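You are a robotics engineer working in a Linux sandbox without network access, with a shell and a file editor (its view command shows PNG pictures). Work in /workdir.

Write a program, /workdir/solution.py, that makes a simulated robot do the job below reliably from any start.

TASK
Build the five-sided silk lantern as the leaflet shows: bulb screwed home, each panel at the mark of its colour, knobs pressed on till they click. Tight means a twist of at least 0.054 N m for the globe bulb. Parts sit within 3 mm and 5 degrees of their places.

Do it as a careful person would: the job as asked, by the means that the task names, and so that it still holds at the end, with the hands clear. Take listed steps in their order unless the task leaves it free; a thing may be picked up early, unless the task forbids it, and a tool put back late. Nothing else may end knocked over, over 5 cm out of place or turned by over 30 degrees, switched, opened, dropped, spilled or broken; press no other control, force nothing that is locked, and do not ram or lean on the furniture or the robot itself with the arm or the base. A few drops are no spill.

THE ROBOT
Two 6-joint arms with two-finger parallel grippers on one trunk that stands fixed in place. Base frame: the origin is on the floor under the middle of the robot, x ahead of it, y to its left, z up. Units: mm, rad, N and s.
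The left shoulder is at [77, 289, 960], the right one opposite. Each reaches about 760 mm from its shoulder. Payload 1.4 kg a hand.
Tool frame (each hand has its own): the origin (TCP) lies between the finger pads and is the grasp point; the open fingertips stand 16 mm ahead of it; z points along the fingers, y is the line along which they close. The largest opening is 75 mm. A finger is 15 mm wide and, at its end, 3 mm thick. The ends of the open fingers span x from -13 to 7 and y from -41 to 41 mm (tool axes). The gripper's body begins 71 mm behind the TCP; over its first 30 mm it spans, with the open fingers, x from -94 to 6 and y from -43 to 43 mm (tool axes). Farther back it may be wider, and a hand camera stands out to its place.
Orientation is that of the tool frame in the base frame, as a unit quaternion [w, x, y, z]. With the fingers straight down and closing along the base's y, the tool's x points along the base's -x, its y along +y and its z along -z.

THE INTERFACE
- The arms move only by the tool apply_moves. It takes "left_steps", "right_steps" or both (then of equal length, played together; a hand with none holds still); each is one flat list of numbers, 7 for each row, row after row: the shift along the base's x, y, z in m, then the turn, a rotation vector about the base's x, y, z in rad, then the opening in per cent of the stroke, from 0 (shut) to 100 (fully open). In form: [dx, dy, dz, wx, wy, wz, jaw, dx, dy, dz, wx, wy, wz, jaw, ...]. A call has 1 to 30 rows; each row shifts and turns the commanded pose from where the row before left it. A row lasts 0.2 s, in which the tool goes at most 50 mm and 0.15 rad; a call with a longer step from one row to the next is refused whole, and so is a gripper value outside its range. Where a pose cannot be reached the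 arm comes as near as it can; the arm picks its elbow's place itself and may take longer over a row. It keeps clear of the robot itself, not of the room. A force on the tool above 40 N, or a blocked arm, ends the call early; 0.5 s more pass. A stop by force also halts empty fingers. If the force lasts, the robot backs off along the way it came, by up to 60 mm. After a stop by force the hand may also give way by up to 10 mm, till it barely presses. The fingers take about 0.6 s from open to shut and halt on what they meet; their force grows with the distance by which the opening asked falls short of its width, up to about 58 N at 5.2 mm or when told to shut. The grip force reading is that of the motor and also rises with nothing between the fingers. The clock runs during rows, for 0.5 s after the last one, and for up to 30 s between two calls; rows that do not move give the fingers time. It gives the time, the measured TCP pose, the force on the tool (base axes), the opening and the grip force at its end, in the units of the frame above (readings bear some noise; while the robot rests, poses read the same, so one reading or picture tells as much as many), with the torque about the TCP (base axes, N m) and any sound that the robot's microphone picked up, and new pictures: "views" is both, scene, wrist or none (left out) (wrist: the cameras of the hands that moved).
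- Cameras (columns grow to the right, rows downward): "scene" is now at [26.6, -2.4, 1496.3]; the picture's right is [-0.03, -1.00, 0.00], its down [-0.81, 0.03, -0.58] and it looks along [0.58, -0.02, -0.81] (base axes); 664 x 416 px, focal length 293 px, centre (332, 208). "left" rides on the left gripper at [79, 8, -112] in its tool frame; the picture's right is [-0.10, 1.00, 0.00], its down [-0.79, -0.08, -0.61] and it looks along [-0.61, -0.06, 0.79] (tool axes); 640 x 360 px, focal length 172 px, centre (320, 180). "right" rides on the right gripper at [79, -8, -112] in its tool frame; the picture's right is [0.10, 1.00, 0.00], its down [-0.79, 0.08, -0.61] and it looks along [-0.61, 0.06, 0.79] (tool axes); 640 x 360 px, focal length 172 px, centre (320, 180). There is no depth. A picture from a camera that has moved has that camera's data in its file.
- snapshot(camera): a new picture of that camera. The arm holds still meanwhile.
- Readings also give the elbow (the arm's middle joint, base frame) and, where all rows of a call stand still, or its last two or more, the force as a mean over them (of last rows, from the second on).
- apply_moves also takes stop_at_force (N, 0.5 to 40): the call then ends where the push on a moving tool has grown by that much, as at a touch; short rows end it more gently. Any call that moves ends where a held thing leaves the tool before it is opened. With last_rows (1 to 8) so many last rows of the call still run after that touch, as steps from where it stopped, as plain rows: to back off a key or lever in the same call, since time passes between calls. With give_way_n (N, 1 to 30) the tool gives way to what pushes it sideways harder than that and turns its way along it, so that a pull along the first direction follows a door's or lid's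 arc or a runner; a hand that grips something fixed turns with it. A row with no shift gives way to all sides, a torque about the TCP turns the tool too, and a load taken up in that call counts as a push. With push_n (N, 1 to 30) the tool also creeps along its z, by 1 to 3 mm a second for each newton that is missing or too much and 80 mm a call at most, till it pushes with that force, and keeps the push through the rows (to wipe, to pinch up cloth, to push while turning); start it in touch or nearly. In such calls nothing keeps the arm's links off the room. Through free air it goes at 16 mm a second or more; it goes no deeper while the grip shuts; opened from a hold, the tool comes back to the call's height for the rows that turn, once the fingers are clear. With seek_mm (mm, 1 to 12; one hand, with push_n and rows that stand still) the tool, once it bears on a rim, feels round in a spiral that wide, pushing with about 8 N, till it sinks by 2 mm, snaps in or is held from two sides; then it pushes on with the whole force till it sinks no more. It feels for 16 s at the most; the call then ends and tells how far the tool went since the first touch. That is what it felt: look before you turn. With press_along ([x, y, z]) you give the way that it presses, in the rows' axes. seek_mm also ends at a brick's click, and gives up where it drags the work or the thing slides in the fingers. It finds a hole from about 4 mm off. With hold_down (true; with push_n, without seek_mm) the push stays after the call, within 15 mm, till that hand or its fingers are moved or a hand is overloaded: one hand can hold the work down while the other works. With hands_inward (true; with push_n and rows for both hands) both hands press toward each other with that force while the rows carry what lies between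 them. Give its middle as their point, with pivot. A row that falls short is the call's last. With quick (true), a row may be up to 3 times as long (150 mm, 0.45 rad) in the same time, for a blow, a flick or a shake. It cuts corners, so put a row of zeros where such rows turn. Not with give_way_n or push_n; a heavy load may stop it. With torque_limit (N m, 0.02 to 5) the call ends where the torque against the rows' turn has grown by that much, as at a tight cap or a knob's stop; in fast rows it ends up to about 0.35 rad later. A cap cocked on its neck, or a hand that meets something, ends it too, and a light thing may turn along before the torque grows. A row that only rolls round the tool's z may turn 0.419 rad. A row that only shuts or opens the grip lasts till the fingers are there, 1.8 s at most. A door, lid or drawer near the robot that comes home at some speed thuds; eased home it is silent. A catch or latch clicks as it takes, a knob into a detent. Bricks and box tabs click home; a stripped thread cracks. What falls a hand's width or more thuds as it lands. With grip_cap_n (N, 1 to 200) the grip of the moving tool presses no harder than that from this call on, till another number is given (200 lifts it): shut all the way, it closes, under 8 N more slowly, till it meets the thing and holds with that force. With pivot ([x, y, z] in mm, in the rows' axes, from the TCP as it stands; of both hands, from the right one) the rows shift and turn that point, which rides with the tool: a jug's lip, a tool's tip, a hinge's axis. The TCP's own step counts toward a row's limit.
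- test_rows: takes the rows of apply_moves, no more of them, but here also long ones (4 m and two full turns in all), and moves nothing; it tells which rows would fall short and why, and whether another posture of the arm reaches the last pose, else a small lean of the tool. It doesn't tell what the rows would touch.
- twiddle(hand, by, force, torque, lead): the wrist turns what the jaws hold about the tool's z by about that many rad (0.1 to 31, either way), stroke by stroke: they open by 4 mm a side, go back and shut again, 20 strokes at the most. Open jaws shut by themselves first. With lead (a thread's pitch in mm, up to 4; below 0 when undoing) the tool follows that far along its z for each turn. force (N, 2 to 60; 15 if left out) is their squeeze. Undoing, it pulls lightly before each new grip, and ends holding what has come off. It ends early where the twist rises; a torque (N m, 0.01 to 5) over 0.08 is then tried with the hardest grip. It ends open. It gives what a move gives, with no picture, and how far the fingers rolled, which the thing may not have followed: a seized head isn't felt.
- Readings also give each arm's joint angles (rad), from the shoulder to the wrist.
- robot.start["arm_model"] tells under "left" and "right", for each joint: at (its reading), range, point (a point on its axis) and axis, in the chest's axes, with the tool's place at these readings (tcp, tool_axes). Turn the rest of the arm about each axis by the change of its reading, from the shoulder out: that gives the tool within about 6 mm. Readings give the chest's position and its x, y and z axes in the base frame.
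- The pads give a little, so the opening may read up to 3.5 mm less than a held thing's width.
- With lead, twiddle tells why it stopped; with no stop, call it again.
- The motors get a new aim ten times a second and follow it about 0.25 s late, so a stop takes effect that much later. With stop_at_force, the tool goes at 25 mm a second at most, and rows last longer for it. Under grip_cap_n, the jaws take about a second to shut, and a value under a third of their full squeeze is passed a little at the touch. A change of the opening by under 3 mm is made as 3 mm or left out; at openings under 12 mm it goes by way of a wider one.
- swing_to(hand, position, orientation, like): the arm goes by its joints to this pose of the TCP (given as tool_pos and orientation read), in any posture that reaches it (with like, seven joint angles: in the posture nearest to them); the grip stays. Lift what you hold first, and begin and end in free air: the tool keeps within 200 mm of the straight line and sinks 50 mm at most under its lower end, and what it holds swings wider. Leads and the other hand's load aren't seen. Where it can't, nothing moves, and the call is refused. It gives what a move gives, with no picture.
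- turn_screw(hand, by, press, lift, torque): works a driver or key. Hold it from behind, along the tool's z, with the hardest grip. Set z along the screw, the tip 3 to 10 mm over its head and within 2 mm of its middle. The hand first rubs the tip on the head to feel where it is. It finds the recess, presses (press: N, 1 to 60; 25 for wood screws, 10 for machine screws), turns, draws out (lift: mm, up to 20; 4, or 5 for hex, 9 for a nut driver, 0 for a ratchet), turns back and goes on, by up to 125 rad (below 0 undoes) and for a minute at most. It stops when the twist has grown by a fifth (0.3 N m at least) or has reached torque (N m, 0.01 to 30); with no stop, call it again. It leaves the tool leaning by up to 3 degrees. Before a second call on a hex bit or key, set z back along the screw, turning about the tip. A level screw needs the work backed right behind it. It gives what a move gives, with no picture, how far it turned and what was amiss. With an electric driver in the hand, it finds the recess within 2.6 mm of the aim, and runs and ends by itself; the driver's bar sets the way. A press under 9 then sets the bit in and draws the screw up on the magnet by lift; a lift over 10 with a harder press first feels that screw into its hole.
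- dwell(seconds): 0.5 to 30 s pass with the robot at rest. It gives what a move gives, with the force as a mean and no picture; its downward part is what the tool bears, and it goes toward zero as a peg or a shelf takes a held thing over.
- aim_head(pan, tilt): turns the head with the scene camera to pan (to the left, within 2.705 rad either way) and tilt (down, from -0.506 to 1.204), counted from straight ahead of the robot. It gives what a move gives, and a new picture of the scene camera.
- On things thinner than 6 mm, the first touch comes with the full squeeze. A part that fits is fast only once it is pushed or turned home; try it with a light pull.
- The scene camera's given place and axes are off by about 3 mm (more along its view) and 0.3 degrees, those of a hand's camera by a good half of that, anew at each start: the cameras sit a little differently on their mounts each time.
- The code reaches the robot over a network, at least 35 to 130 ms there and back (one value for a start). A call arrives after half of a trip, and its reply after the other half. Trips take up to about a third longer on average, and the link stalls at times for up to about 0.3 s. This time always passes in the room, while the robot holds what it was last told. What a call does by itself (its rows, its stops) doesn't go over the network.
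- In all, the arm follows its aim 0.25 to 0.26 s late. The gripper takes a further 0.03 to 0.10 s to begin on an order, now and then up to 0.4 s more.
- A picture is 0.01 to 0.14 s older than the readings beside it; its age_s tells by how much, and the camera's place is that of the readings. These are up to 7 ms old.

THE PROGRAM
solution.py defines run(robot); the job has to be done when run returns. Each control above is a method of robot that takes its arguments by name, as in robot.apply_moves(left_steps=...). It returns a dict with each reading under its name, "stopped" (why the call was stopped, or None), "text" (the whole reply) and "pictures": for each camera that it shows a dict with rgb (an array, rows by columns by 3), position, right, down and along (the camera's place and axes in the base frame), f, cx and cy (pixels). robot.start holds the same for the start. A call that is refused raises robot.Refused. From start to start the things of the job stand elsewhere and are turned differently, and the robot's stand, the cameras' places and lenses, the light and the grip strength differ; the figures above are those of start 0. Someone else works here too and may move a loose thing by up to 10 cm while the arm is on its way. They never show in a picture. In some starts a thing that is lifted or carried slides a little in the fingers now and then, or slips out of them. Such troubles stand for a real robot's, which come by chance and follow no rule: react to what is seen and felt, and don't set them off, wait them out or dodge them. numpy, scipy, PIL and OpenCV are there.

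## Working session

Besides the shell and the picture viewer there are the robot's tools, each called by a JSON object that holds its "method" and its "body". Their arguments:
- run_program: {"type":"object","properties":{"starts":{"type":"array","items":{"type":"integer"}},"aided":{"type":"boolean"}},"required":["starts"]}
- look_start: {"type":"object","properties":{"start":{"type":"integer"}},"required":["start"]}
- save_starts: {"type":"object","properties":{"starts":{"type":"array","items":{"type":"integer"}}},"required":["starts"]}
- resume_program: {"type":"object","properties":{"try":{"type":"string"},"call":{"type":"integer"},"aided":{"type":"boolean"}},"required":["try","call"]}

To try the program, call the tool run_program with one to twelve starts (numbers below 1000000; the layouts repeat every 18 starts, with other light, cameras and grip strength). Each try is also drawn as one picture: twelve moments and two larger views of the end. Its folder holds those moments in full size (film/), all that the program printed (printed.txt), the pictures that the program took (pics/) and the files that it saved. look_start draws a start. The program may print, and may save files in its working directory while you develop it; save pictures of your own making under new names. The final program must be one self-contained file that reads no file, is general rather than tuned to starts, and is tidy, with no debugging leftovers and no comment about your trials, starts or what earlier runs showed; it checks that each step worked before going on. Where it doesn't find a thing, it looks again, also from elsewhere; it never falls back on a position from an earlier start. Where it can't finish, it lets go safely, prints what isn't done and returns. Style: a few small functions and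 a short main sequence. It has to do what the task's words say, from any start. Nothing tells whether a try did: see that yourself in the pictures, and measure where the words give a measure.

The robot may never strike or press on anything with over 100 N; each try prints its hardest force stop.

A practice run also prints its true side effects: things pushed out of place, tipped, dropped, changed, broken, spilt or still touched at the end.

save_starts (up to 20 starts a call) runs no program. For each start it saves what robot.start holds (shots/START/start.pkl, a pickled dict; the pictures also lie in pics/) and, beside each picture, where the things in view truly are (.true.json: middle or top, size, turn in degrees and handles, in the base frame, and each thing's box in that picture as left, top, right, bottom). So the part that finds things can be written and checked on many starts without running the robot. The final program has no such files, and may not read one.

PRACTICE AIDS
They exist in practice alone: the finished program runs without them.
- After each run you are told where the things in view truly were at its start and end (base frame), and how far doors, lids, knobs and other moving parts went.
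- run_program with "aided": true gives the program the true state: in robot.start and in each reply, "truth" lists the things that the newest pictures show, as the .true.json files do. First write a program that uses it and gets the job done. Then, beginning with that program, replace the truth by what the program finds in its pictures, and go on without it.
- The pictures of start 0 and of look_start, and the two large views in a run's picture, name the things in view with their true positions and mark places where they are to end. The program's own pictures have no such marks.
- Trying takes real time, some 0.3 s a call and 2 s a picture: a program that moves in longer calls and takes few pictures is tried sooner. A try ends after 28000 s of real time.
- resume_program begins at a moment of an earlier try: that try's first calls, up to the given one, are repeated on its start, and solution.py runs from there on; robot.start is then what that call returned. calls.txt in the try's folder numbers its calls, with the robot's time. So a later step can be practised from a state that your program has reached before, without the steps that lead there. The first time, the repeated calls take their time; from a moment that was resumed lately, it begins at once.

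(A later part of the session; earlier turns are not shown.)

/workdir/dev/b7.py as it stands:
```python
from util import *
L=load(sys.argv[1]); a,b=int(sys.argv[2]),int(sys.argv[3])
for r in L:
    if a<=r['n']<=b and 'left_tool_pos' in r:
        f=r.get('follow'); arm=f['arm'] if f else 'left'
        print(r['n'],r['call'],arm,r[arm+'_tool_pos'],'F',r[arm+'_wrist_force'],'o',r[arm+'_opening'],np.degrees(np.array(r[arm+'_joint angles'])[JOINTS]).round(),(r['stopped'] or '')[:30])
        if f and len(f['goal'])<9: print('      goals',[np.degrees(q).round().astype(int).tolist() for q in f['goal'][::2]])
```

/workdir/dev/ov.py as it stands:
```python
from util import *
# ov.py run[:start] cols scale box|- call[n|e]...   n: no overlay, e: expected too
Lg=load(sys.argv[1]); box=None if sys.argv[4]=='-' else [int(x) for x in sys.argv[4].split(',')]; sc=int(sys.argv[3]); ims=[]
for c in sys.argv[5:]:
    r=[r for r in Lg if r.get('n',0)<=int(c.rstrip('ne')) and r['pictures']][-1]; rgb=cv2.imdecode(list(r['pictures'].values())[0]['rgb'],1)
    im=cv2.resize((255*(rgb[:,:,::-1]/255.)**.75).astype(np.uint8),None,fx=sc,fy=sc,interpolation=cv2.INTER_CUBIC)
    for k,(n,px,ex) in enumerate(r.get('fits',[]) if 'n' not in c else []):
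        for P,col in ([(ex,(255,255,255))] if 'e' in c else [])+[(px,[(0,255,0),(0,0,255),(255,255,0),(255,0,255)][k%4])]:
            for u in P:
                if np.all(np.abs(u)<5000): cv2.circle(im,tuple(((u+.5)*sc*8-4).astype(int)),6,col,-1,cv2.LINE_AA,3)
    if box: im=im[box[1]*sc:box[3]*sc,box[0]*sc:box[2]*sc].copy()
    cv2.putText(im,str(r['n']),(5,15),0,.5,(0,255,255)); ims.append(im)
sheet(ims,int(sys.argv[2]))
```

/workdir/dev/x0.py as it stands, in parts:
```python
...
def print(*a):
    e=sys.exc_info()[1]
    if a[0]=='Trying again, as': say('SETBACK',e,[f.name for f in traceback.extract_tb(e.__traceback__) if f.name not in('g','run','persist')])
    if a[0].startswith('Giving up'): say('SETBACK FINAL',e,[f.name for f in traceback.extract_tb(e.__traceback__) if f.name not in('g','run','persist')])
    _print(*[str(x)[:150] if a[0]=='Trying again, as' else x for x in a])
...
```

View /workdir/tmp/a.png

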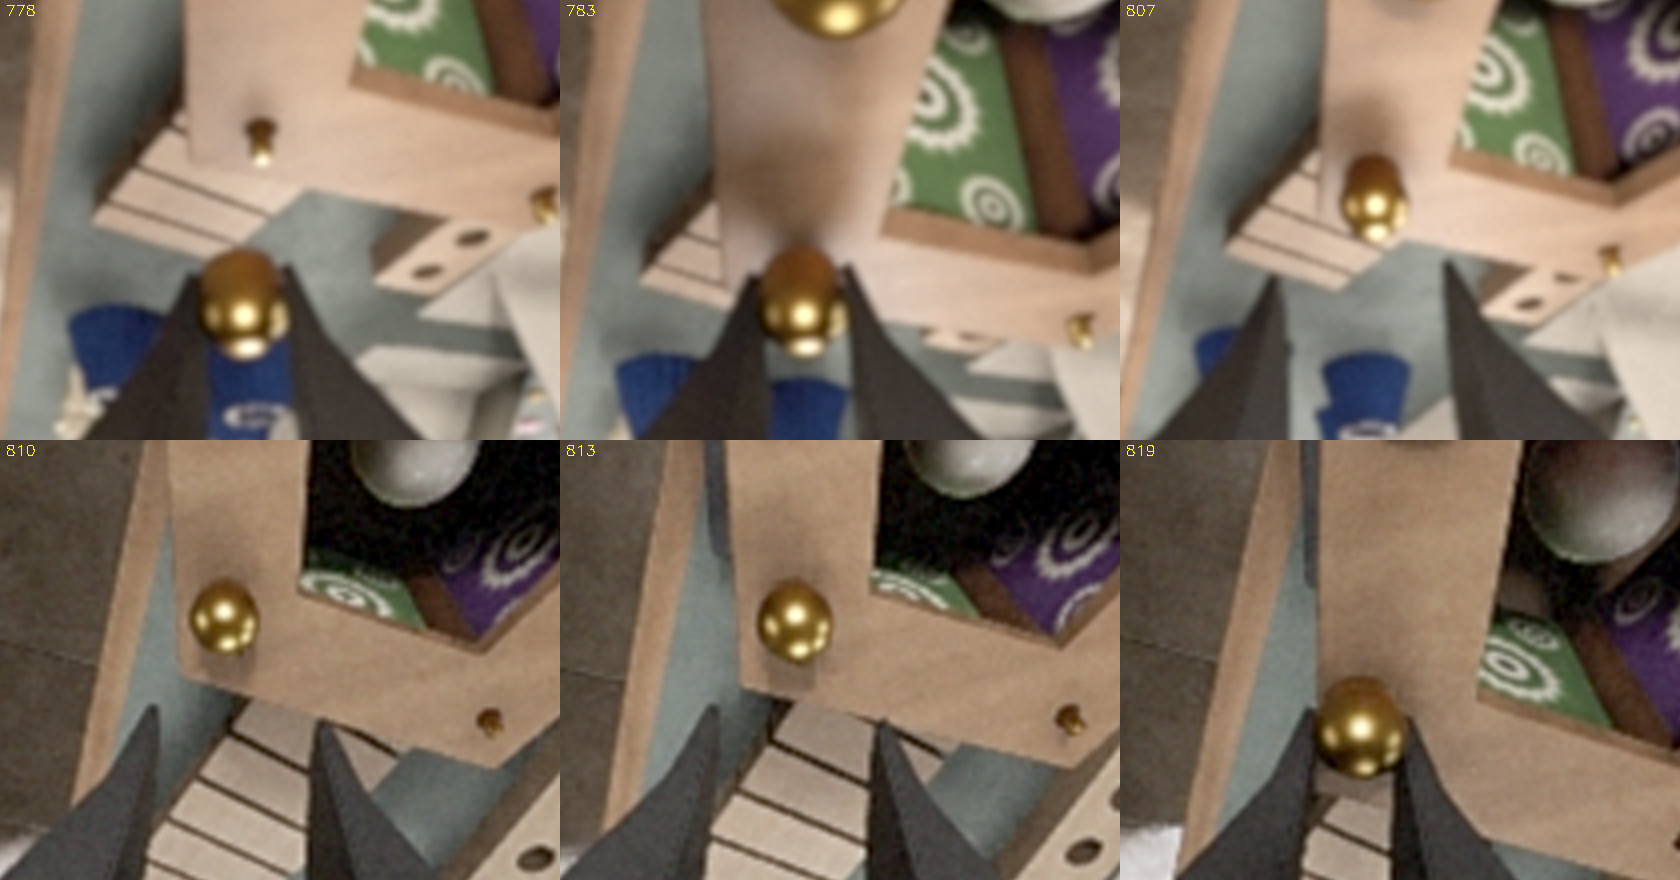

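```bash
cd /workdir; awk '$1>=45 && $1<=150' runs/054_start88/say.txt | cut -c1-200
```

```text
45     r see base 233/0.87 [-0.4 -0.4 0.8 -0.2 -0.0 -2.0] 
49     r see base 274/0.93 [1.8 1.6 -0.4 0.3 -0.0 0.0] 
49     r see base 274/0.93 [0.0 0.0 0.3 0.0 -0.0 0.0] 
49    truth base [10.1 -0.0 30.0] y-90 t0;
50 CHECKPOINT s3
50   slid off by [4.8 3.8 0.0 -0.0 0.0 -1.2] [0.4 0.7 0.3 0.3 0.4]
50   size_up [0.0 0.0 0.0 0.0 0.0 0.0]
50 SETBACK no grasp takes the bulb to its place ['set_bulb', 'build_in', 'bring', 'next_move']
52   spot bulb [630.5 -416.6 746.3] 0.16
53   spot bulb [638.2 -320.3 746.3] 0.18
55   spot bulb [500.4 220.8 745.8] 0.59
57   spot bulb [558.0 373.6 745.9] 0.28
57     l see bulb 25/1.00 [0.0 -0.1 0.0 -0.0 -0.0 0.0] 
57   size_up [57.5 152.8 0.1 0.0 -0.0 16.1]
57 TAKE bulb left cost 0.7 lean 31 40 [558.0 373.5 745.9]
59     l see bulb 41/1.00 [-0.5 2.5 0.6 0.2 0.2 0.4] 
62     l see bulb 41/1.00 [-0.2 0.4 -0.5 0.0 0.0 -0.2] 
67   gripped 39.2 [-0.6 -0.0 -0.7 -0.0 -0.2 0.0] F [-1.1 0.3 1.0]
69     l held bulb 34/0.83 [-20.7 8.5 -38.6 -0.6 0.5 0.8] 
71   witness at [-114.1 175.2 126.8] lean 29
72     l see base 245/0.96 [-4.5 -5.2 2.3 -0.2 0.4 -0.2] 
72     l held bulb 41/1.00 [46.8 -10.9 -64.3 27.5 -7.8 -34.7] 
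73     r see base 275/0.87 [-1.9 -0.0 -0.7 -0.3 0.2 0.6] 
73     r held bulb 17/0.25 [48.1 -11.4 -63.1 27.7 -8.1 -34.7] BAD
76    glide [0.1 -1.8 20.7 -0.2 0.0 0.3] F [0.0 0.9 0.5] o 39.2
77     l see base 247/0.96 [-1.8 -1.1 -0.5 0.1 0.0 -0.2] 
77     l held bulb 40/0.98 [41.0 -15.5 -57.0 27.9 -7.7 -35.4] 
78     r see base 275/0.88 [3.5 -0.7 1.5 0.2 -0.4 -0.7] 
78     r held bulb 27/0.40 [40.3 -15.1 -56.0 27.7 -7.7 -35.4] 
78    aimed [1.2 -2.7 20.9 -0.3 0.5 0.9] F [0.0 0.9 0.5] o 39.2
85    settle [-0.3 -1.4 16.8 -0.9 0.1 -0.0] F [0.9 -0.6 -0.2] o 39.2
88    dip [-0.6 2.4 7.8 0.3 0.2 -0.1] F [0.2 2.2 1.8] o 39.2
90    dip [-2.5 7.1 2.8 1.8 0.9 -0.2] F [-0.1 2.3 1.8] o 39.2
91    glide [-2.6 6.5 2.6 1.7 1.0 -0.2] F [1.6 1.6 3.9] o 39.2
92    bear [-2.5 7.1 1.9 1.8 0.9 -0.3] F [0.8 0.1 5.5] o 39.2
93    bear [-3.0 7.1 2.6 1.8 1.2 -0.3] F [0.7 1.8 3.0] o 39.2
94     l see base 226/0.92 [-0.7 -0.1 -0.4 0.0 0.1 0.1] 
94     l held bulb 41/1.00 [36.5 -2.1 -39.9 26.2 -5.8 -35.9] 
95     r see base 239/0.84 [-0.4 -0.2 -0.1 0.0 -0.0 -0.0] 
95     r held bulb 28/0.60 [36.6 -2.2 -40.7 26.4 -6.0 -35.7] 
95    aimed [-1.8 5.3 2.8 1.4 0.7 -0.2] F [0.7 1.8 3.0] o 39.2
98     l see base 257/0.83 [1.5 1.3 1.0 0.0 -0.1 0.1] 
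98     l see bulb 7/0.17 [0.1 -0.1 0.0 0.1 0.1 0.0] BAD
98 SETBACK the bulb is not home ['set_bulb', 'build_in']
98 TAKE bulb right cost 0.2 lean 0 0 [372.6 -104.9 791.4]
101     r see base 299/0.89 [-2.0 0.9 -0.6 0.0 0.3 -0.1] 
101     r see bulb 20/0.35 [-3.7 3.6 -5.6 2.8 3.3 0.0] BAD
101 SETBACK the bulb is not where it was ['set_bulb', 'build_in', 'bring', 'take', 'close_in', 'approach', 'sight']
105   spot bulb [638.0 -320.2 746.3] 0.28
106   spot bulb [638.4 -320.7 746.3] 0.24
108   spot bulb [412.2 206.3 745.7] 0.39
110   spot bulb [292.4 -245.2 746.2] 0.25
110     l see bulb 27/0.47 [7.4 -12.4 2.8 -0.2 -0.5 -29.8] 
110   size_up [3.3 -7.0 -0.1 -0.1 0.2 -29.2]
110 TAKE bulb left cost 1.1 lean 42 30 [415.6 199.3 745.6]
112     l see bulb 13/0.33 [6.8 -0.8 13.0 -0.1 -1.6 -0.1] BAD
112 SETBACK the bulb is not where it was ['set_bulb', 'build_in', 'bring', 'take', 'close_in', 'approach', 'sight']
116   spot bulb [638.2 -320.4 746.3] 0.26
117   spot bulb [630.7 -416.6 746.3] 0.15
119   spot bulb [289.3 -438.1 746.2] 0.29
121   spot bulb [473.3 -418.9 746.3] 0.17
123   spot bulb [608.6 169.9 746.0] 0.36
126   spot bulb [372.4 384.0 745.6] 0.07
128   spot bulb [624.8 -134.1 746.2] 0.19
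130   spot bulb [603.8 -87.7 746.1] 0.45
132   spot bulb [305.1 19.6 746.4] 0.31
132     r see bulb 25/0.66 [-1.5 -1.2 0.2 -0.1 0.0 2.9] 
132   size_up [-299.3 106.8 0.3 -0.0 -0.0 36.7]
132 TAKE bulb right cost 1.7 lean 24 50 [304.4 19.0 746.4]
134     r see bulb 6/0.27 [17.8 5.2 8.1 1.9 -1.6 2.7] BAD
134 SETBACK the bulb is not where it was ['set_bulb', 'build_in', 'bring', 'take', 'close_in', 'approach', 'sight']
135   [apply_moves]  heard: thud
138   spot bulb [638.1 -320.3 746.3] 0.26
139   spot bulb [637.8 -320.2 746.3] 0.45
141   spot bulb [630.1 -263.6 747.1] 0.02
141     r see bulb 14/0.38 [-6.7 12.7 -10.7 0.2 1.2 -22.6] BAD
141 SETBACK the bulb is not where it was ['set_bulb', 'build_in', 'bring', 'size_up', 'sight']
143   spot bulb [638.0 -320.4 746.3] 0.37
144   spot bulb [643.2 -319.8 746.3] 0.13
146   spot bulb [287.7 180.5 745.6] 0.22
148   spot bulb [307.0 -298.9 746.0] 0.17
150   spot bulb [603.0 172.3 746.0] 0.41
```

```bash
cd /workdir; grep -n "TAKE" runs/054_start76/say.txt | cut -c1-120 | tail -16;  awk '$1>=370 && $1<=470' runs/054_start76/say.txt | cut -c1-200 | head -80
```

```text
152:293 TAKE post right cost 0.4 lean 20 20 [561.5 -268.1 758.4]
175:327 TAKE post right cost 0.4 lean 20 20 [564.3 -313.2 758.4]
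198:358 TAKE post right cost 0.2 lean 20 20 [564.8 -356.8 758.6]
221:390 TAKE yellow panel right cost 0.9 lean 20 20 [389.7 -151.3 746.4]
245:422 TAKE blue panel right cost 1.7 lean 50 50 [409.2 -181.8 746.4]
251:438 TAKE blue panel right cost 1.9 lean 50 50 [425.6 -188.3 746.4]
257:447 TAKE blue panel right cost 2.5 lean 50 50 [437.4 -170.9 746.5]
263:457 TAKE blue panel right cost 2.7 lean 50 50 [437.4 -170.8 746.5]
269:468 TAKE blue panel right cost 2.9 lean 50 50 [437.6 -171.0 746.5]
275:478 TAKE blue panel right cost 2.8 lean 50 50 [438.0 -170.7 746.5]
281:490 TAKE blue panel right cost 3.1 lean 50 50 [437.7 -170.5 746.5]
287:503 TAKE blue panel right cost 3.5 lean 50 50 [437.4 -170.6 746.5]
293:516 TAKE blue panel right cost 3.5 lean 50 50 [437.9 -170.6 746.5]
299:527 TAKE blue panel right cost 3.5 lean 50 50 [437.6 -170.7 746.5]
305:538 TAKE blue panel right cost 3.8 lean 50 50 [437.3 -170.7 746.5]
311:548 TAKE blue panel right cost 3.7 lean 50 50 [438.0 -171.1 746.5]
371     r held post 81/0.79 [0.3 -0.7 0.0 0.2 -0.0 -0.7] 
373     r see base 591/0.92 [1.0 0.0 1.6 0.4 0.3 0.0] 
373     r held post 81/0.79 [-0.0 0.1 0.1 -0.0 -0.1 0.2] 
377    glide [0.1 -0.1 21.0 0.0 0.1 -0.0] F [-0.6 0.1 0.4] o 21.7
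378     r see base 541/0.90 [-1.6 2.5 -0.3 0.1 0.1 0.3] 
378     r held post 66/0.65 [-0.0 0.1 0.0 -0.0 -0.0 0.1] 
378    aimed [1.7 1.7 21.4 0.1 0.0 -0.4] F [-0.6 0.1 0.4] o 21.7
381    settle [-1.7 1.3 17.7 0.2 0.2 0.2] F [0.6 0.0 -0.1] o 21.7
382    dip [0.9 -0.2 10.5 -0.3 -0.6 0.2] F [0.7 -0.2 0.5] o 21.7
383    dip [1.2 -0.3 4.9 -0.6 -1.0 0.1] F [0.0 0.2 0.0] o 21.7
384    glide [0.9 0.3 1.9 -0.1 -0.5 0.0] F [-0.5 0.5 3.0] o 21.7
385    bear [1.2 0.1 1.5 -0.0 -0.3 0.0] F [-0.7 0.7 2.9] o 21.7
386    bear [0.5 -0.2 1.9 -0.1 -0.2 0.0] F [-0.6 0.5 0.7] o 21.7
389     r see base 684/0.84 [1.2 -1.4 0.9 -0.0 -0.1 -0.2] 
389     r see post 80/0.85 [-0.0 0.2 0.1 0.1 -0.0 -0.0] 
389    truth post [71.7 0.4 92.0] y0 t0; post [22.0 68.1 92.0] y71 t0; post [22.4 -69.0 92.0] y-71 t0; post [-58.2 41.5 92.0] y144 t0; post [-57.7 -42.5 92.0] y-144 t0;
390 CHECKPOINT s10
390 TAKE yellow panel right cost 0.9 lean 20 20 [389.7 -151.3 746.4]
392     r see panel rack 210/0.59 [-0.3 -1.8 3.0 -0.4 0.1 -0.7] 
392     r see yellow panel 44/0.52 [-0.9 1.4 0.1 2.5 1.3 -0.6] 
395     r see panel rack 216/0.61 [-0.1 0.1 -0.8 -0.2 0.4 -0.1] 
395     r see yellow panel 39/0.57 [-0.1 -0.1 -0.0 -0.1 -0.1 0.8] 
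401   gripped 3.1 [-0.0 0.0 -2.0 0.0 -0.1 0.0] F [-1.1 0.1 0.3]
404     r see base 672/0.80 [1.3 1.4 -2.0 0.2 -0.0 -0.2] 
405    glide [0.1 1.4 116.4 0.3 0.1 0.3] F [-0.3 1.4 -0.2] o 3.1
406     r see base 635/0.83 [0.6 -0.3 0.2 -0.0 -0.0 -0.1] 
406    aimed [0.5 1.7 116.2 0.3 0.1 0.4] F [-0.3 1.4 -0.2] o 3.1
409    settle [-0.3 -0.4 116.1 0.1 -0.0 -0.1] F [0.3 1.2 -0.7] o 3.1
410    dip [-0.5 0.3 110.9 0.8 0.1 -0.1] F [0.3 0.7 -0.1] o 3.1
411    dip [-0.6 2.1 104.6 1.8 0.1 -0.1] F [-0.2 1.4 0.2] o 3.1
412    glide [0.1 0.0 71.4 0.4 0.1 -0.0] F [-0.1 -2.6 -0.3] o 3.1
413    glide [0.6 0.1 44.4 0.0 -0.0 -0.0] F [-0.5 1.3 1.6] o 3.1
414    glide [0.8 0.4 15.5 0.0 -0.1 0.1] F [0.3 -0.3 0.2] o 3.1
415    glide [1.3 0.6 2.5 -0.2 -0.2 0.2] F [-0.5 0.5 5.4] o 3.1
416    glide [1.2 0.7 2.0 -0.2 -0.2 0.1] F [0.8 1.3 5.5] o 3.1
417    bear [1.4 1.0 1.6 -0.1 -0.3 0.2] F [1.2 0.1 8.7] o 3.1
418    bear [1.5 0.5 2.2 -0.2 -0.3 0.1] F [1.4 -0.2 7.3] o 3.1
421     r see base 584/0.73 [-0.7 -0.2 0.8 -0.0 0.0 0.1] 
421     r see yellow panel 12/0.86 [0.0 0.0 -0.0 -0.0 0.0 0.0] 
421    truth yellow [-58.7 -0.6 89.0] y90 t0;
422 CHECKPOINT s11
422 TAKE blue panel right cost 1.7 lean 50 50 [409.2 -181.8 746.4]
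424     r see panel rack 239/0.68 [1.2 -1.0 2.3 -0.1 0.3 -0.2] 
424     r see blue panel 24/0.65 [0.3 -0.7 0.0 4.9 2.5 -2.0] 
430     r see panel rack 226/0.69 [17.1 -6.5 -0.4 -0.1 0.1 0.7] 
430     r see blue panel 19/0.54 [0.4 -0.8 -0.0 0.3 0.2 -1.5] 
436 SETBACK the fingers missed the blue panel ['set_panel', 'build_in', 'bring', 'take']
438 TAKE blue panel right cost 1.9 lean 50 50 [425.6 -188.3 746.4]
440     r see panel rack 167/0.59 [12.1 19.9 0.4 0.1 0.3 -1.2] 
440     r see blue panel 0/0.00 [0.0 0.0 0.0 0.0 0.0 0.0] BAD
443     r see panel rack 126/0.59 [-0.0 0.5 0.3 -0.1 0.1 -0.3] 
443     r see blue panel 5/0.13 [0.7 -2.9 -0.1 11.7 4.9 0.2] BAD
445 SETBACK the fingers missed the blue panel ['set_panel', 'build_in', 'bring', 'take']
447 TAKE blue panel right cost 2.5 lean 50 50 [437.4 -170.9 746.5]
449     r see panel rack 159/0.56 [0.5 -0.6 -0.0 -0.1 0.1 -0.2] 
449     r see blue panel 5/0.13 [0.8 -3.1 -0.1 11.3 4.7 0.1] BAD
451     r see panel rack 144/0.58 [-0.6 0.3 0.2 0.1 -0.0 0.0] 
451     r see blue panel 6/0.15 [0.7 -2.8 -0.0 11.6 4.8 0.2] BAD
455 SETBACK the fingers missed the blue panel ['set_panel', 'build_in', 'bring', 'take']
457 TAKE blue panel right cost 2.7 lean 50 50 [437.4 -170.8 746.5]
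459     r see panel rack 133/0.56 [0.6 -0.4 -0.1 0.0 0.0 0.2] 
459     r see blue panel 4/0.10 [0.8 -3.0 -0.1 11.2 4.7 0.2] BAD
462     r see panel rack 126/0.58 [-0.5 0.0 -0.4 -0.1 0.0 -0.0] 
462     r see blue panel 4/0.10 [0.8 -3.1 -0.1 11.4 4.8 0.3] BAD
466 SETBACK the fingers missed the blue panel ['set_panel', 'build_in', 'bring', 'take']
468 TAKE blue panel right cost 2.9 lean 50 50 [437.6 -171.0 746.5]
470     r see panel rack 149/0.60 [-0.1 0.5 0.0 0.1 0.0 0.1] 
470     r see blue panel 3/0.08 [0.9 -3.1 -0.1 11.3 4.7 0.2] BAD
```

```bash
cd /workdir; awk '$1>=270 && $1<=310' runs/054_start84/say.txt | cut -c1-200; echo; awk '$1>=395 && $1<=425' runs/054_start80/say.txt | cut -c1-200; echo;  awk '$1>=12 && $1<=120' runs/054_start72/say.txt | cut -c1-170
```

```text
270    settle [0.5 2.7 20.7 0.7 -0.1 -0.1] F [0.0 -1.2 -1.0] o 21.8
271    dip [0.2 -1.4 12.6 -0.5 0.0 -0.1] F [0.6 0.2 0.7] o 21.8
272    dip [0.3 -1.3 6.6 -0.9 0.1 -0.1] F [-0.0 -0.7 -0.6] o 21.8
273    glide [0.6 -0.3 1.2 -0.1 -0.1 -0.1] F [0.1 2.0 4.0] o 21.8
274    bear [0.3 -1.0 0.7 -0.1 -0.0 -0.1] F [0.0 1.4 5.2] o 21.8
275    bear [0.5 -0.6 1.2 -0.0 -0.1 -0.1] F [-0.1 1.0 1.3] o 21.5
278     r see base 561/0.79 [1.3 0.2 1.0 0.1 -0.2 0.0] 
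278     r see post 91/0.75 [-0.2 -0.3 -0.2 0.3 -0.3 -0.2] 
278    truth post [23.5 -68.3 92.0] y-72 t0; post [72.5 0.7 92.0] y0 t0; post [-57.6 -42.5 92.0] y-143 t0;
279 CHECKPOINT s8
279 TAKE post right cost 0.2 lean 10 10 [443.8 -201.6 758.2]
281     r see post rack 413/0.79 [-1.3 -0.1 -1.8 -0.2 -0.0 -0.1] 
281     r see post 93/0.92 [0.0 -0.4 0.0 -0.1 -0.1 0.2] 
284     r see post rack 399/0.78 [-0.1 -0.8 -0.7 -0.1 0.2 -0.1] 
284     r see post 90/0.90 [-0.0 0.3 -0.0 0.4 0.0 0.3] 
286   gripped 21.5 [0.2 -0.0 0.4 -0.0 0.1 0.0] F [0.1 -0.3 2.2]
287   [apply_moves] stopped in row 6 (right hand): the held thing left the tool; the commanded pose is now the measured one stopped in row 6 (right hand): the held thing left the tool; the commanded p
287 SETBACK the right arm was stopped: stopped in row 6 (right hand): the held thing left the tool; the commanded pose is now the measured one ['set_post', 'build_in', 'bring', 'put', 'withdraw', 'gli
291 TAKE post right cost 0.4 lean 10 10 [443.1 -201.6 758.2]
293     r see post rack 240/0.58 [-0.0 -0.7 0.6 0.1 0.0 -0.0] 
293     r see post 16/0.16 [-1.2 0.0 -0.0 -0.5 -2.8 -0.1] BAD
293 SETBACK the post is not where it was ['set_post', 'build_in', 'bring', 'take', 'close_in', 'approach', 'sight']
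297   spot post rack [437.6 -156.4 740.4] 0.20
297 TAKE post right cost 0.5 lean 10 10 [443.1 -202.5 758.2]
299     r see post rack 314/0.60 [1.2 -0.7 0.5 0.0 -0.3 -0.2] 
299     r see post 12/0.12 [0.8 -1.2 0.0 -1.1 -6.3 -0.1] BAD
299 SETBACK the post is not where it was ['set_post', 'build_in', 'bring', 'take', 'close_in', 'approach', 'sight']
303   spot post rack [437.5 -156.3 740.4] 0.19
303 TAKE post right cost 0.8 lean 20 20 [442.5 -203.1 758.2]
305     r see post rack 256/0.71 [-0.8 1.4 -1.1 0.0 0.3 0.2] 
305     r see post 21/0.26 [-3.4 -2.1 -0.1 3.2 -4.9 -0.2] BAD
305 SETBACK the post is not where it was ['set_post', 'build_in', 'bring', 'take', 'close_in', 'approach', 'sight']
309   spot post rack [437.5 -156.4 740.4] 0.19
309 TAKE post right cost 0.8 lean 10 10 [443.1 -202.4 758.2]

395     r see base 615/0.68 [-1.3 2.1 0.3 0.1 0.1 0.3] 
395    aimed [-0.9 -3.3 116.0 -0.1 0.3 -0.5] F [1.9 -0.4 0.9] o 3.0
401    settle [0.7 -0.7 116.0 -0.1 -0.1 0.1] F [1.3 0.2 0.5] o 3.0
402    dip [1.0 -2.1 115.1 -0.3 0.1 0.0] F [-2.1 -0.2 6.3] o 3.0
403    dip [1.2 -2.0 115.1 -0.3 0.1 0.0] F [-1.1 0.5 7.6] o 3.0
404    dip [1.1 -2.0 113.8 -0.3 0.1 -0.1] F [1.9 -0.0 0.5] o 3.0
405    glide [-0.3 -0.3 114.0 0.0 0.4 0.1] F [0.3 -0.1 -1.0] o 3.0
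406     r see base 587/0.65 [-0.6 0.9 0.4 0.1 -0.0 0.1] 
406    aimed [-0.4 -1.2 113.6 0.0 0.5 -0.0] F [0.3 -0.1 -1.0] o 3.0
409    settle [1.2 -0.8 117.6 -0.0 -0.1 -0.0] F [1.3 -0.5 -0.0] o 3.0
410    dip [-0.5 0.2 108.1 0.4 1.6 0.1] F [-1.4 0.6 0.4] o 3.0
411    dip [-2.7 0.7 100.5 0.8 3.0 0.1] F [-0.4 -0.1 -0.4] o 3.0
412    glide [-1.0 0.2 69.5 0.1 0.4 -0.0] F [1.4 -0.4 -0.1] o 3.0
413    glide [-1.2 0.3 39.1 -0.0 0.2 -0.1] F [-0.1 -0.6 1.2] o 3.0
414    glide [-0.9 -0.1 19.5 -0.2 -0.1 -0.0] F [-1.6 0.6 7.7] o 3.0
415   [apply_moves] stopped in row 9 (right hand): the force on the tool passed its limit at 40 N (the readings are from after the stop); the commanded pose is now the measured one stopped in row 9 (r
415 SETBACK the right arm was stopped: stopped in row 9 (right hand): the force on the tool passed its limit at 40 N (the readings are from after the stop); the commanded pose is now the measured one 
419    glide [0.6 -0.5 117.5 -0.1 -0.1 -0.1] F [-1.9 0.5 -1.3] o 3.0
419 HOLDING yellow panel right cost 0.4 lean 10 10 [310.2 -87.9 891.6]
419   gripped 3.0 [0.0 0.0 0.0 -0.0 -0.0 0.0] F [-1.5 -1.3 -1.3]
419    aimed [0.6 -0.5 117.5 -0.1 -0.1 -0.1] F [-1.9 0.5 -1.3] o 3.0
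421     r see base 601/0.66 [0.5 -1.8 0.2 -0.1 0.1 -0.2] 
421    aimed [3.4 0.1 138.3 -0.0 0.2 0.2] F [-0.8 -0.3 0.0] o 3.0
424    settle [-1.2 1.1 138.2 0.4 0.9 0.0] F [0.2 -0.5 -0.1] o 3.0
425    glide [-0.2 -0.7 117.0 0.1 0.3 -0.3] F [1.7 -1.1 0.6] o 3.0

13     r see panel rack 115/0.83 [-2.0 4.1 -3.2 0.1 0.4 -0.1] 
14 CHECKPOINT s2
14 ['blue', 'red', 'yellow', 'green', 'purple'] ['yellow panel', 'blue panel', 'green panel', 'red panel', 'purple panel']
14   work place [416.0 -92.0 740.0] [-117.0 -43.8 -0.7 -0.0 -0.0 -27.2] [0.4 1.8 1.4 0.5 0.4]
16     r see base 352/0.92 [2.4 1.2 2.2 0.0 -0.3 0.0] 
19     r see base 336/0.91 [0.4 2.1 0.6 0.0 -0.1 0.0] 
27     r see base 120/0.37 [12.2 4.8 -3.8 0.4 2.4 25.5] 
28   [apply_moves] stopped in row 7 (right hand): the held thing left the tool; the commanded pose is now the measured one stopped in row 7 (right hand): the held thing l
28 SETBACK the right arm was stopped: stopped in row 7 (right hand): the held thing left the tool; the commanded pose is now the measured one ['place_base', 'drag_base', 
32   work place [416.0 -92.0 740.0] [-48.7 -16.9 1.9 0.0 -0.0 -97.8] [0.7 0.6 0.6 1.9 1.0]
34     r see base 258/0.83 [-7.6 -2.8 4.8 -0.1 -1.0 -1.7] 
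37     r see base 271/0.86 [-1.6 -1.2 0.3 -0.1 -0.4 -0.0] 
46     r see base 276/0.83 [-2.1 -7.8 -3.4 -0.5 1.8 -4.7] 
48     r see base 281/0.85 [-1.8 -1.1 -1.2 -0.3 1.6 -0.7] 
49   [apply_moves] stopped in row 8 (right hand): the held thing left the tool; the commanded pose is now the measured one stopped in row 8 (right hand): the held thing l
49 SETBACK the right arm was stopped: stopped in row 8 (right hand): the held thing left the tool; the commanded pose is now the measured one ['place_base', 'drag_base', 
53   work place [408.0 -92.0 740.0] [-42.6 0.6 0.6 -0.0 0.0 -89.3] [0.8 1.7 1.5 0.7 0.7]
55     r see base 302/0.88 [8.8 -0.3 0.8 0.3 -0.7 -0.7] 
57     r see base 279/0.95 [0.7 0.3 0.6 0.0 -0.1 0.2] 
63     r see base 144/0.45 [4.2 -8.3 -5.7 1.2 1.2 28.8] 
65     r see base 283/0.85 [-4.8 4.2 1.2 0.1 2.0 13.5] 
66   [apply_moves] stopped in row 11 (right hand): the held thing left the tool; the commanded pose is now the measured one stopped in row 11 (right hand): the held thing
66 SETBACK the right arm was stopped: stopped in row 11 (right hand): the held thing left the tool; the commanded pose is now the measured one ['place_base', 'drag_base',
70   work place [408.0 -92.0 740.0] [-26.5 3.3 -0.8 0.0 0.0 -102.1] [1.0 1.0 1.1 1.2 2.1]
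72     r see base 51/0.15 [-0.9 -4.9 -1.0 -0.4 0.3 -0.3] BAD
72 SETBACK the base is not where it was ['place_base', 'drag_base', 'close_in', 'approach', 'sight']
76   spot base [445.4 -107.0 740.9] 0.59
78     r see base 328/0.81 [-9.0 -1.3 -7.6 -0.7 -0.5 1.6] 
78   work place [408.0 -100.0 740.0] [-32.1 6.5 -0.9 0.0 -0.0 -86.4] [0.9 0.8 1.3 1.3 1.6]
80     r see base 283/0.96 [4.6 1.6 7.4 -0.1 -0.1 -0.5] 
82     r see base 277/0.96 [-0.9 -0.2 0.2 -0.0 0.1 0.1] 
87     r see base 291/0.97 [-1.9 -1.8 1.7 0.1 2.2 -23.7] 
89     r see base 310/0.95 [1.9 -1.0 0.8 0.1 2.4 -10.3] 
90   [apply_moves] stopped in row 11 (right hand): the held thing left the tool; the commanded pose is now the measured one stopped in row 11 (right hand): the held thing
90 SETBACK the right arm was stopped: stopped in row 11 (right hand): the held thing left the tool; the commanded pose is now the measured one ['place_base', 'drag_base',
94   work place [408.0 -100.0 740.0] [-19.9 2.8 -0.6 -0.0 0.0 -53.2] [1.8 1.8 1.1 1.3 1.6]
96     r see base 305/0.99 [5.3 1.9 0.0 0.1 -0.5 -0.4] 
99     r see base 297/0.98 [0.2 -0.7 -0.1 -0.1 -0.0 -0.2] 
107     r see base 256/0.90 [-2.9 -0.6 0.7 1.0 2.3 20.3] 
109     r see base 264/0.93 [-1.3 -1.0 0.5 0.7 2.1 2.1] 
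111     r see base 264/0.96 [0.9 -2.0 0.2 0.9 2.2 6.8] 
113     r see base 263/0.95 [0.1 -2.3 -0.2 0.8 2.2 6.5] 
117     r see base 285/0.94 [1.3 0.2 -0.2 0.0 -0.2 -0.1] 
117     r see base 281/0.93 [0.2 -0.3 -0.5 0.2 1.5 0.0] 
119     r see base 345/0.99 [-0.7 -2.1 -0.2 -0.1 0.5 -0.0] 
```

```bash
cd /workdir/dev; python ov.py 54:84 3 1 - 284 293 299 305 297n 311; cp ../tmp/a.png ../tmp/b.png; python ov.py 54:76 3 1 - 392 424 430 440 443 449; cp ../tmp/a.png ../tmp/c.png; python ov.py 54:88 3 1 - 59 69 72 73 77 78 94 95 98; python b7.py 54:76 422 437 | cut -c1-170
```

```text
422 dwell left [232.0, 465.4, 1000.5] F [0.0, 0.3, -0.5] o 54.2 [-37.   1.  99.  81.  90. -38.] 
423 apply_moves right [372.6, -196.2, 875.0] F [-2.5, 0.9, 1.4] o 19.9 [ 15.  -9. 151. -12.  80.  -9.] 
      goals [[35, -29, 104, 54, 77, -12], [14, -9, 151, -14, 80, -9]]
425 apply_moves right [397.8, -199.4, 871.1] F [-2.7, 1.6, 1.1] o 19.9 [ 10.  -2. 148. -15.  74.  -6.] 
      goals [[13, -7, 150, -13, 78, -8], [10, -3, 148, -16, 75, -6]]
426 apply_moves right [398.1, -199.9, 870.8] F [-1.4, 1.2, 0.5] o 19.9 [ 10.  -2. 148. -15.  74.  -6.] 
      goals [[10, -2, 148, -16, 75, -6]]
427 apply_moves right [398.2, -199.6, 871.1] F [-2.7, 0.0, 0.3] o 19.9 [ 10.  -2. 148. -15.  74.  -6.] 
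      goals [[10, -2, 148, -16, 75, -6]]
428 apply_moves right [398.2, -199.7, 871.1] F [-2.8, 1.5, 1.3] o 19.9 [ 10.  -2. 147. -15.  74.  -6.] 
      goals [[10, -2, 148, -16, 75, -6]]
429 apply_moves right [398.4, -199.7, 871.0] F [-2.9, 0.4, 2.3] o 19.9 [ 10.  -2. 147. -15.  74.  -6.] 
      goals [[10, -2, 148, -16, 75, -6]]
431 apply_moves right [440.9, -191.2, 850.9] F [-5.7, 0.6, 6.4] o 19.9 [ 10.  11. 141. -22.  74.  -5.] 
432 apply_moves right [441.1, -191.1, 850.9] F [-5.5, 1.3, 4.4] o 19.9 [ 10.  11. 141. -22.  74.  -5.] 
      goals [[10, 11, 141, -22, 75, -6]]
433 apply_moves right [441.3, -191.0, 851.0] F [-5.2, 1.6, 4.4] o 19.9 [ 10.  11. 140. -22.  74.  -5.] 
      goals [[10, 11, 141, -22, 75, -6]]
434 apply_moves right [441.6, -191.0, 850.9] F [-5.3, 0.4, 4.5] o 19.9 [ 10.  11. 140. -22.  74.  -5.] 
      goals [[10, 11, 141, -22, 75, -6]]
435 apply_moves right [441.8, -191.1, 850.9] F [-5.3, 0.8, 2.5] o 19.9 [ 10.  11. 140. -22.  74.  -5.] 
      goals [[10, 11, 140, -22, 75, -6]]
436 apply_moves left [232.0, 465.3, 1000.5] F [-0.4, 0.1, 0.5] o 54.2 [-37.   1.  99.  81.  90. -38.] 
437 apply_moves left [232.0, 465.3, 1000.5] F [-0.1, -0.9, -0.2] o 54.2 [-37.   1.  99.  81.  90. -38.] 
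```

View /workdir/tmp/b.png

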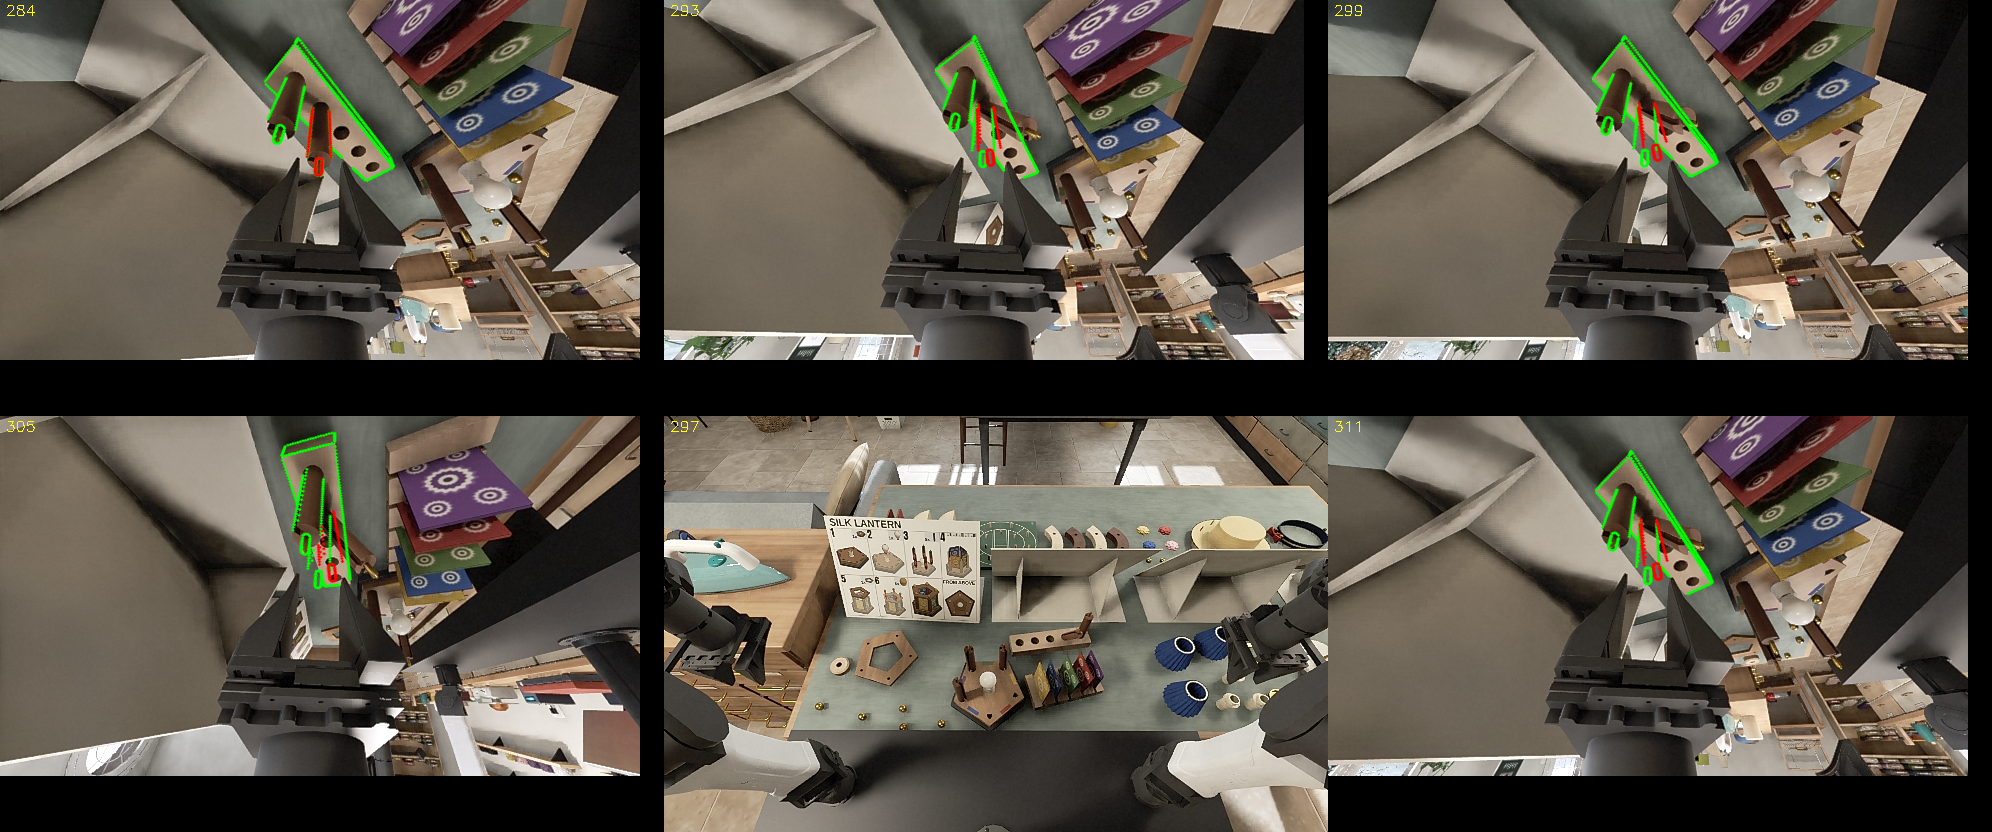

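View /workdir/tmp/c.png

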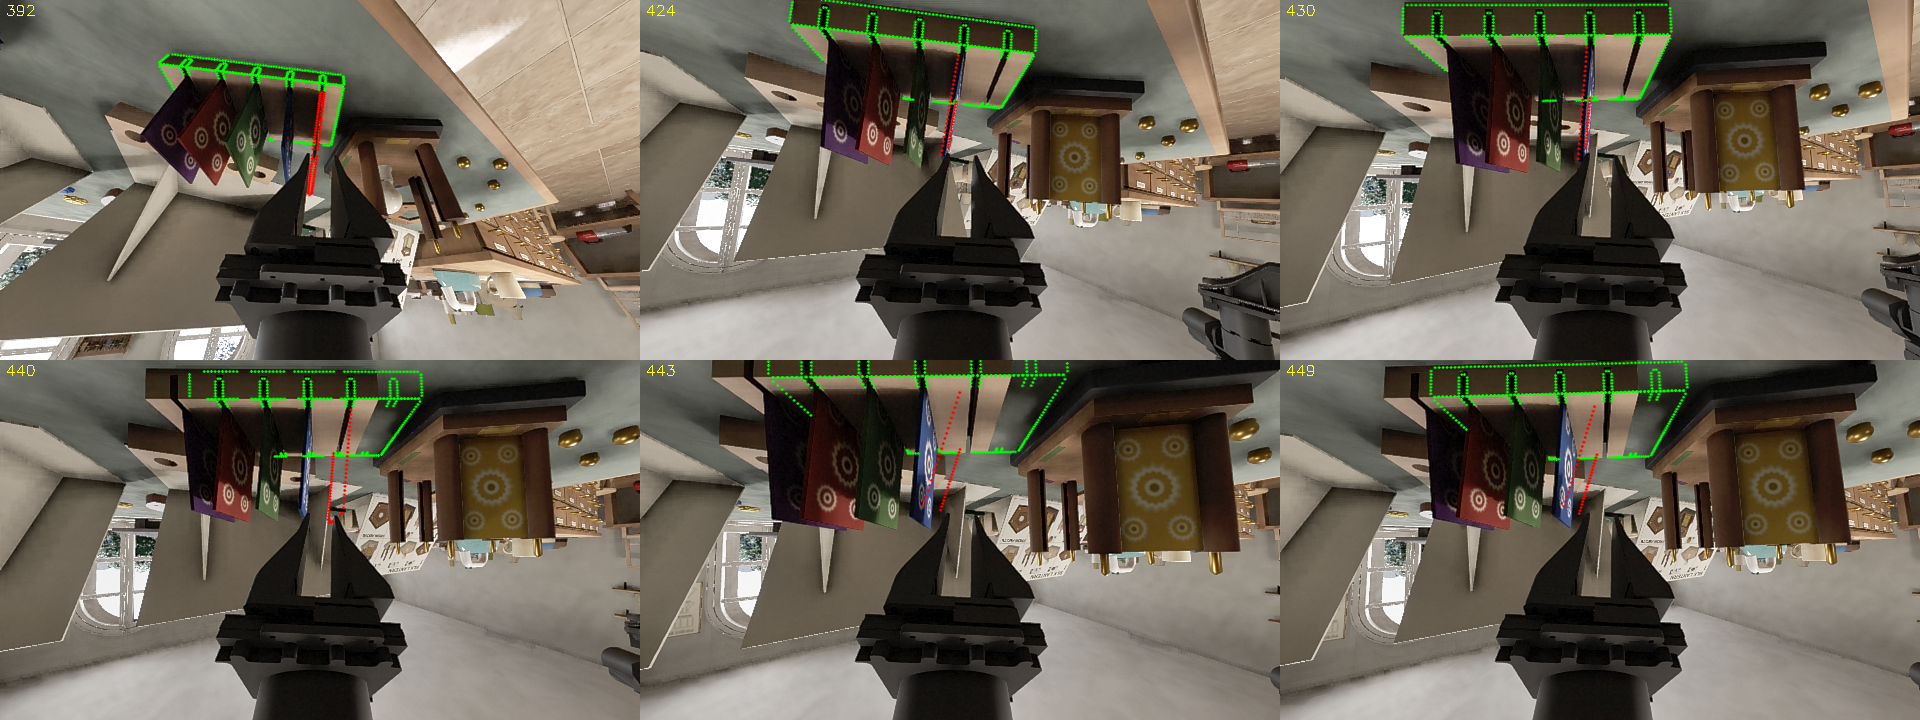

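View /workdir/tmp/a.png

```text
The path /workdir/tmp/a.png does not exist. Please provide a valid path.
```

```bash
cd /workdir/dev; python ov.py 54:88 3 1 - 59 69 72 73 77 78 94 95 98; ls -la ../tmp/*.png | tail; python b7.py 54:88 74 98 | cut -c1-150 | grep -v goals
```

```text
-rw-r--r-- 1 agent agent 3253271 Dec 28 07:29 ../tmp/a.png
-rw-r--r-- 1 agent agent 2036154 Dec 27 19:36 ../tmp/a0.png
-rw-r--r-- 1 agent agent 2169051 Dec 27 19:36 ../tmp/a9.png
-rw-r--r-- 1 agent agent 4113354 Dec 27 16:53 ../tmp/all0.png
-rw-r--r-- 1 agent agent 4180713 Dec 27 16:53 ../tmp/all1.png
-rw-r--r-- 1 agent agent 2354973 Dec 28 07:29 ../tmp/b.png
-rw-r--r-- 1 agent agent 2100208 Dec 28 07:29 ../tmp/c.png
74 apply_moves left [371.5, -103.0, 874.0] F [-2.0, 1.6, 0.7] o 39.2 [36. 51. 72. 48. 50. 89.] 
75 apply_moves left [370.9, -104.9, 873.8] F [-1.7, 1.1, -1.0] o 39.2 [37. 51. 72. 48. 50. 90.] 
76 apply_moves left [372.2, -105.5, 865.5] F [-0.8, 0.4, 0.5] o 39.2 [37. 51. 74. 45. 51. 90.] 
79 apply_moves left [369.5, -106.5, 863.2] F [-0.3, 0.7, -0.1] o 39.2 [37. 51. 74. 45. 52. 89.] 
80 apply_moves left [371.6, -104.8, 861.8] F [-0.8, 0.0, 0.8] o 39.2 [37. 51. 74. 45. 52. 89.] 
81 apply_moves left [369.9, -106.0, 861.8] F [0.6, 0.0, -0.3] o 39.2 [37. 51. 74. 45. 52. 89.] 
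82 apply_moves left [369.8, -106.0, 861.7] F [0.2, 0.5, 0.9] o 39.2 [37. 51. 74. 45. 52. 89.] 
83 apply_moves left [369.6, -106.1, 861.5] F [-0.5, 0.4, 0.3] o 39.2 [37. 51. 74. 45. 52. 89.] 
84 apply_moves left [369.7, -106.0, 861.4] F [-0.3, 0.6, 0.8] o 39.2 [37. 51. 74. 45. 52. 89.] 
85 apply_moves left [369.8, -106.5, 861.4] F [0.9, 0.6, -0.2] o 39.2 [37. 51. 74. 45. 52. 89.] 
86 apply_moves left [368.8, -105.0, 853.2] F [-0.6, 0.7, 1.4] o 39.2 [37. 52. 74. 45. 52. 89.] 
87 apply_moves left [368.8, -105.0, 853.0] F [-2.0, 1.1, 2.9] o 39.2 [37. 52. 74. 45. 52. 89.] 
88 apply_moves left [367.9, -105.0, 852.4] F [-1.9, 1.1, 1.8] o 39.2 [37. 52. 74. 45. 51. 89.] 
89 apply_moves left [368.1, -104.8, 852.4] F [-0.8, 0.3, 2.6] o 39.2 [37. 52. 74. 45. 51. 89.] 
90 apply_moves left [364.6, -104.6, 847.4] F [-2.1, 0.9, 1.8] o 39.2 [37. 53. 74. 45. 50. 89.] 
91 apply_moves left [365.1, -104.8, 847.2] F [-0.8, 2.1, 3.9] o 39.2 [37. 53. 74. 45. 50. 89.] 
92 apply_moves left [365.0, -104.2, 846.5] F [-0.3, -0.4, 5.4] o 39.2 [37. 53. 74. 45. 50. 89.] 
93 apply_moves left [365.4, -104.2, 847.2] F [-1.8, 1.8, 3.3] o 39.2 [37. 53. 74. 45. 50. 89.] 
96 apply_moves left [364.7, -103.9, 842.2] F [-0.1, -0.5, 1.3] o 54.4 [37. 54. 74. 45. 50. 89.] 
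97 apply_moves left [382.8, -73.5, 885.1] F [-0.2, 0.8, -0.8] o 54.4 [33. 50. 70. 56. 50. 84.] 
```

View /workdir/tmp/a.png

```text
The path /workdir/tmp/a.png does not exist. Please provide a valid path.
```

```bash
cd /workdir/tmp; ls -la a.png; cp a.png d.png; python -c "
from PIL import Image; print(Image.open('d.png').size)"
```

```text
ls: cannot access 'a.png': No such file or directory
cp: cannot stat 'a.png': No such file or directory
Traceback (most recent call last):
  File "<string>", line 2, in <module>
    from PIL import Image; print(Image.open('d.png').size)
                                 ~~~~~~~~~~^^^^^^^^^
FileNotFoundError: [Errno 2] No such file or directory: 'd.png'
```

View /workdir/tmp/d.png

```text
The path /workdir/tmp/d.png does not exist. Please provide a valid path.
```

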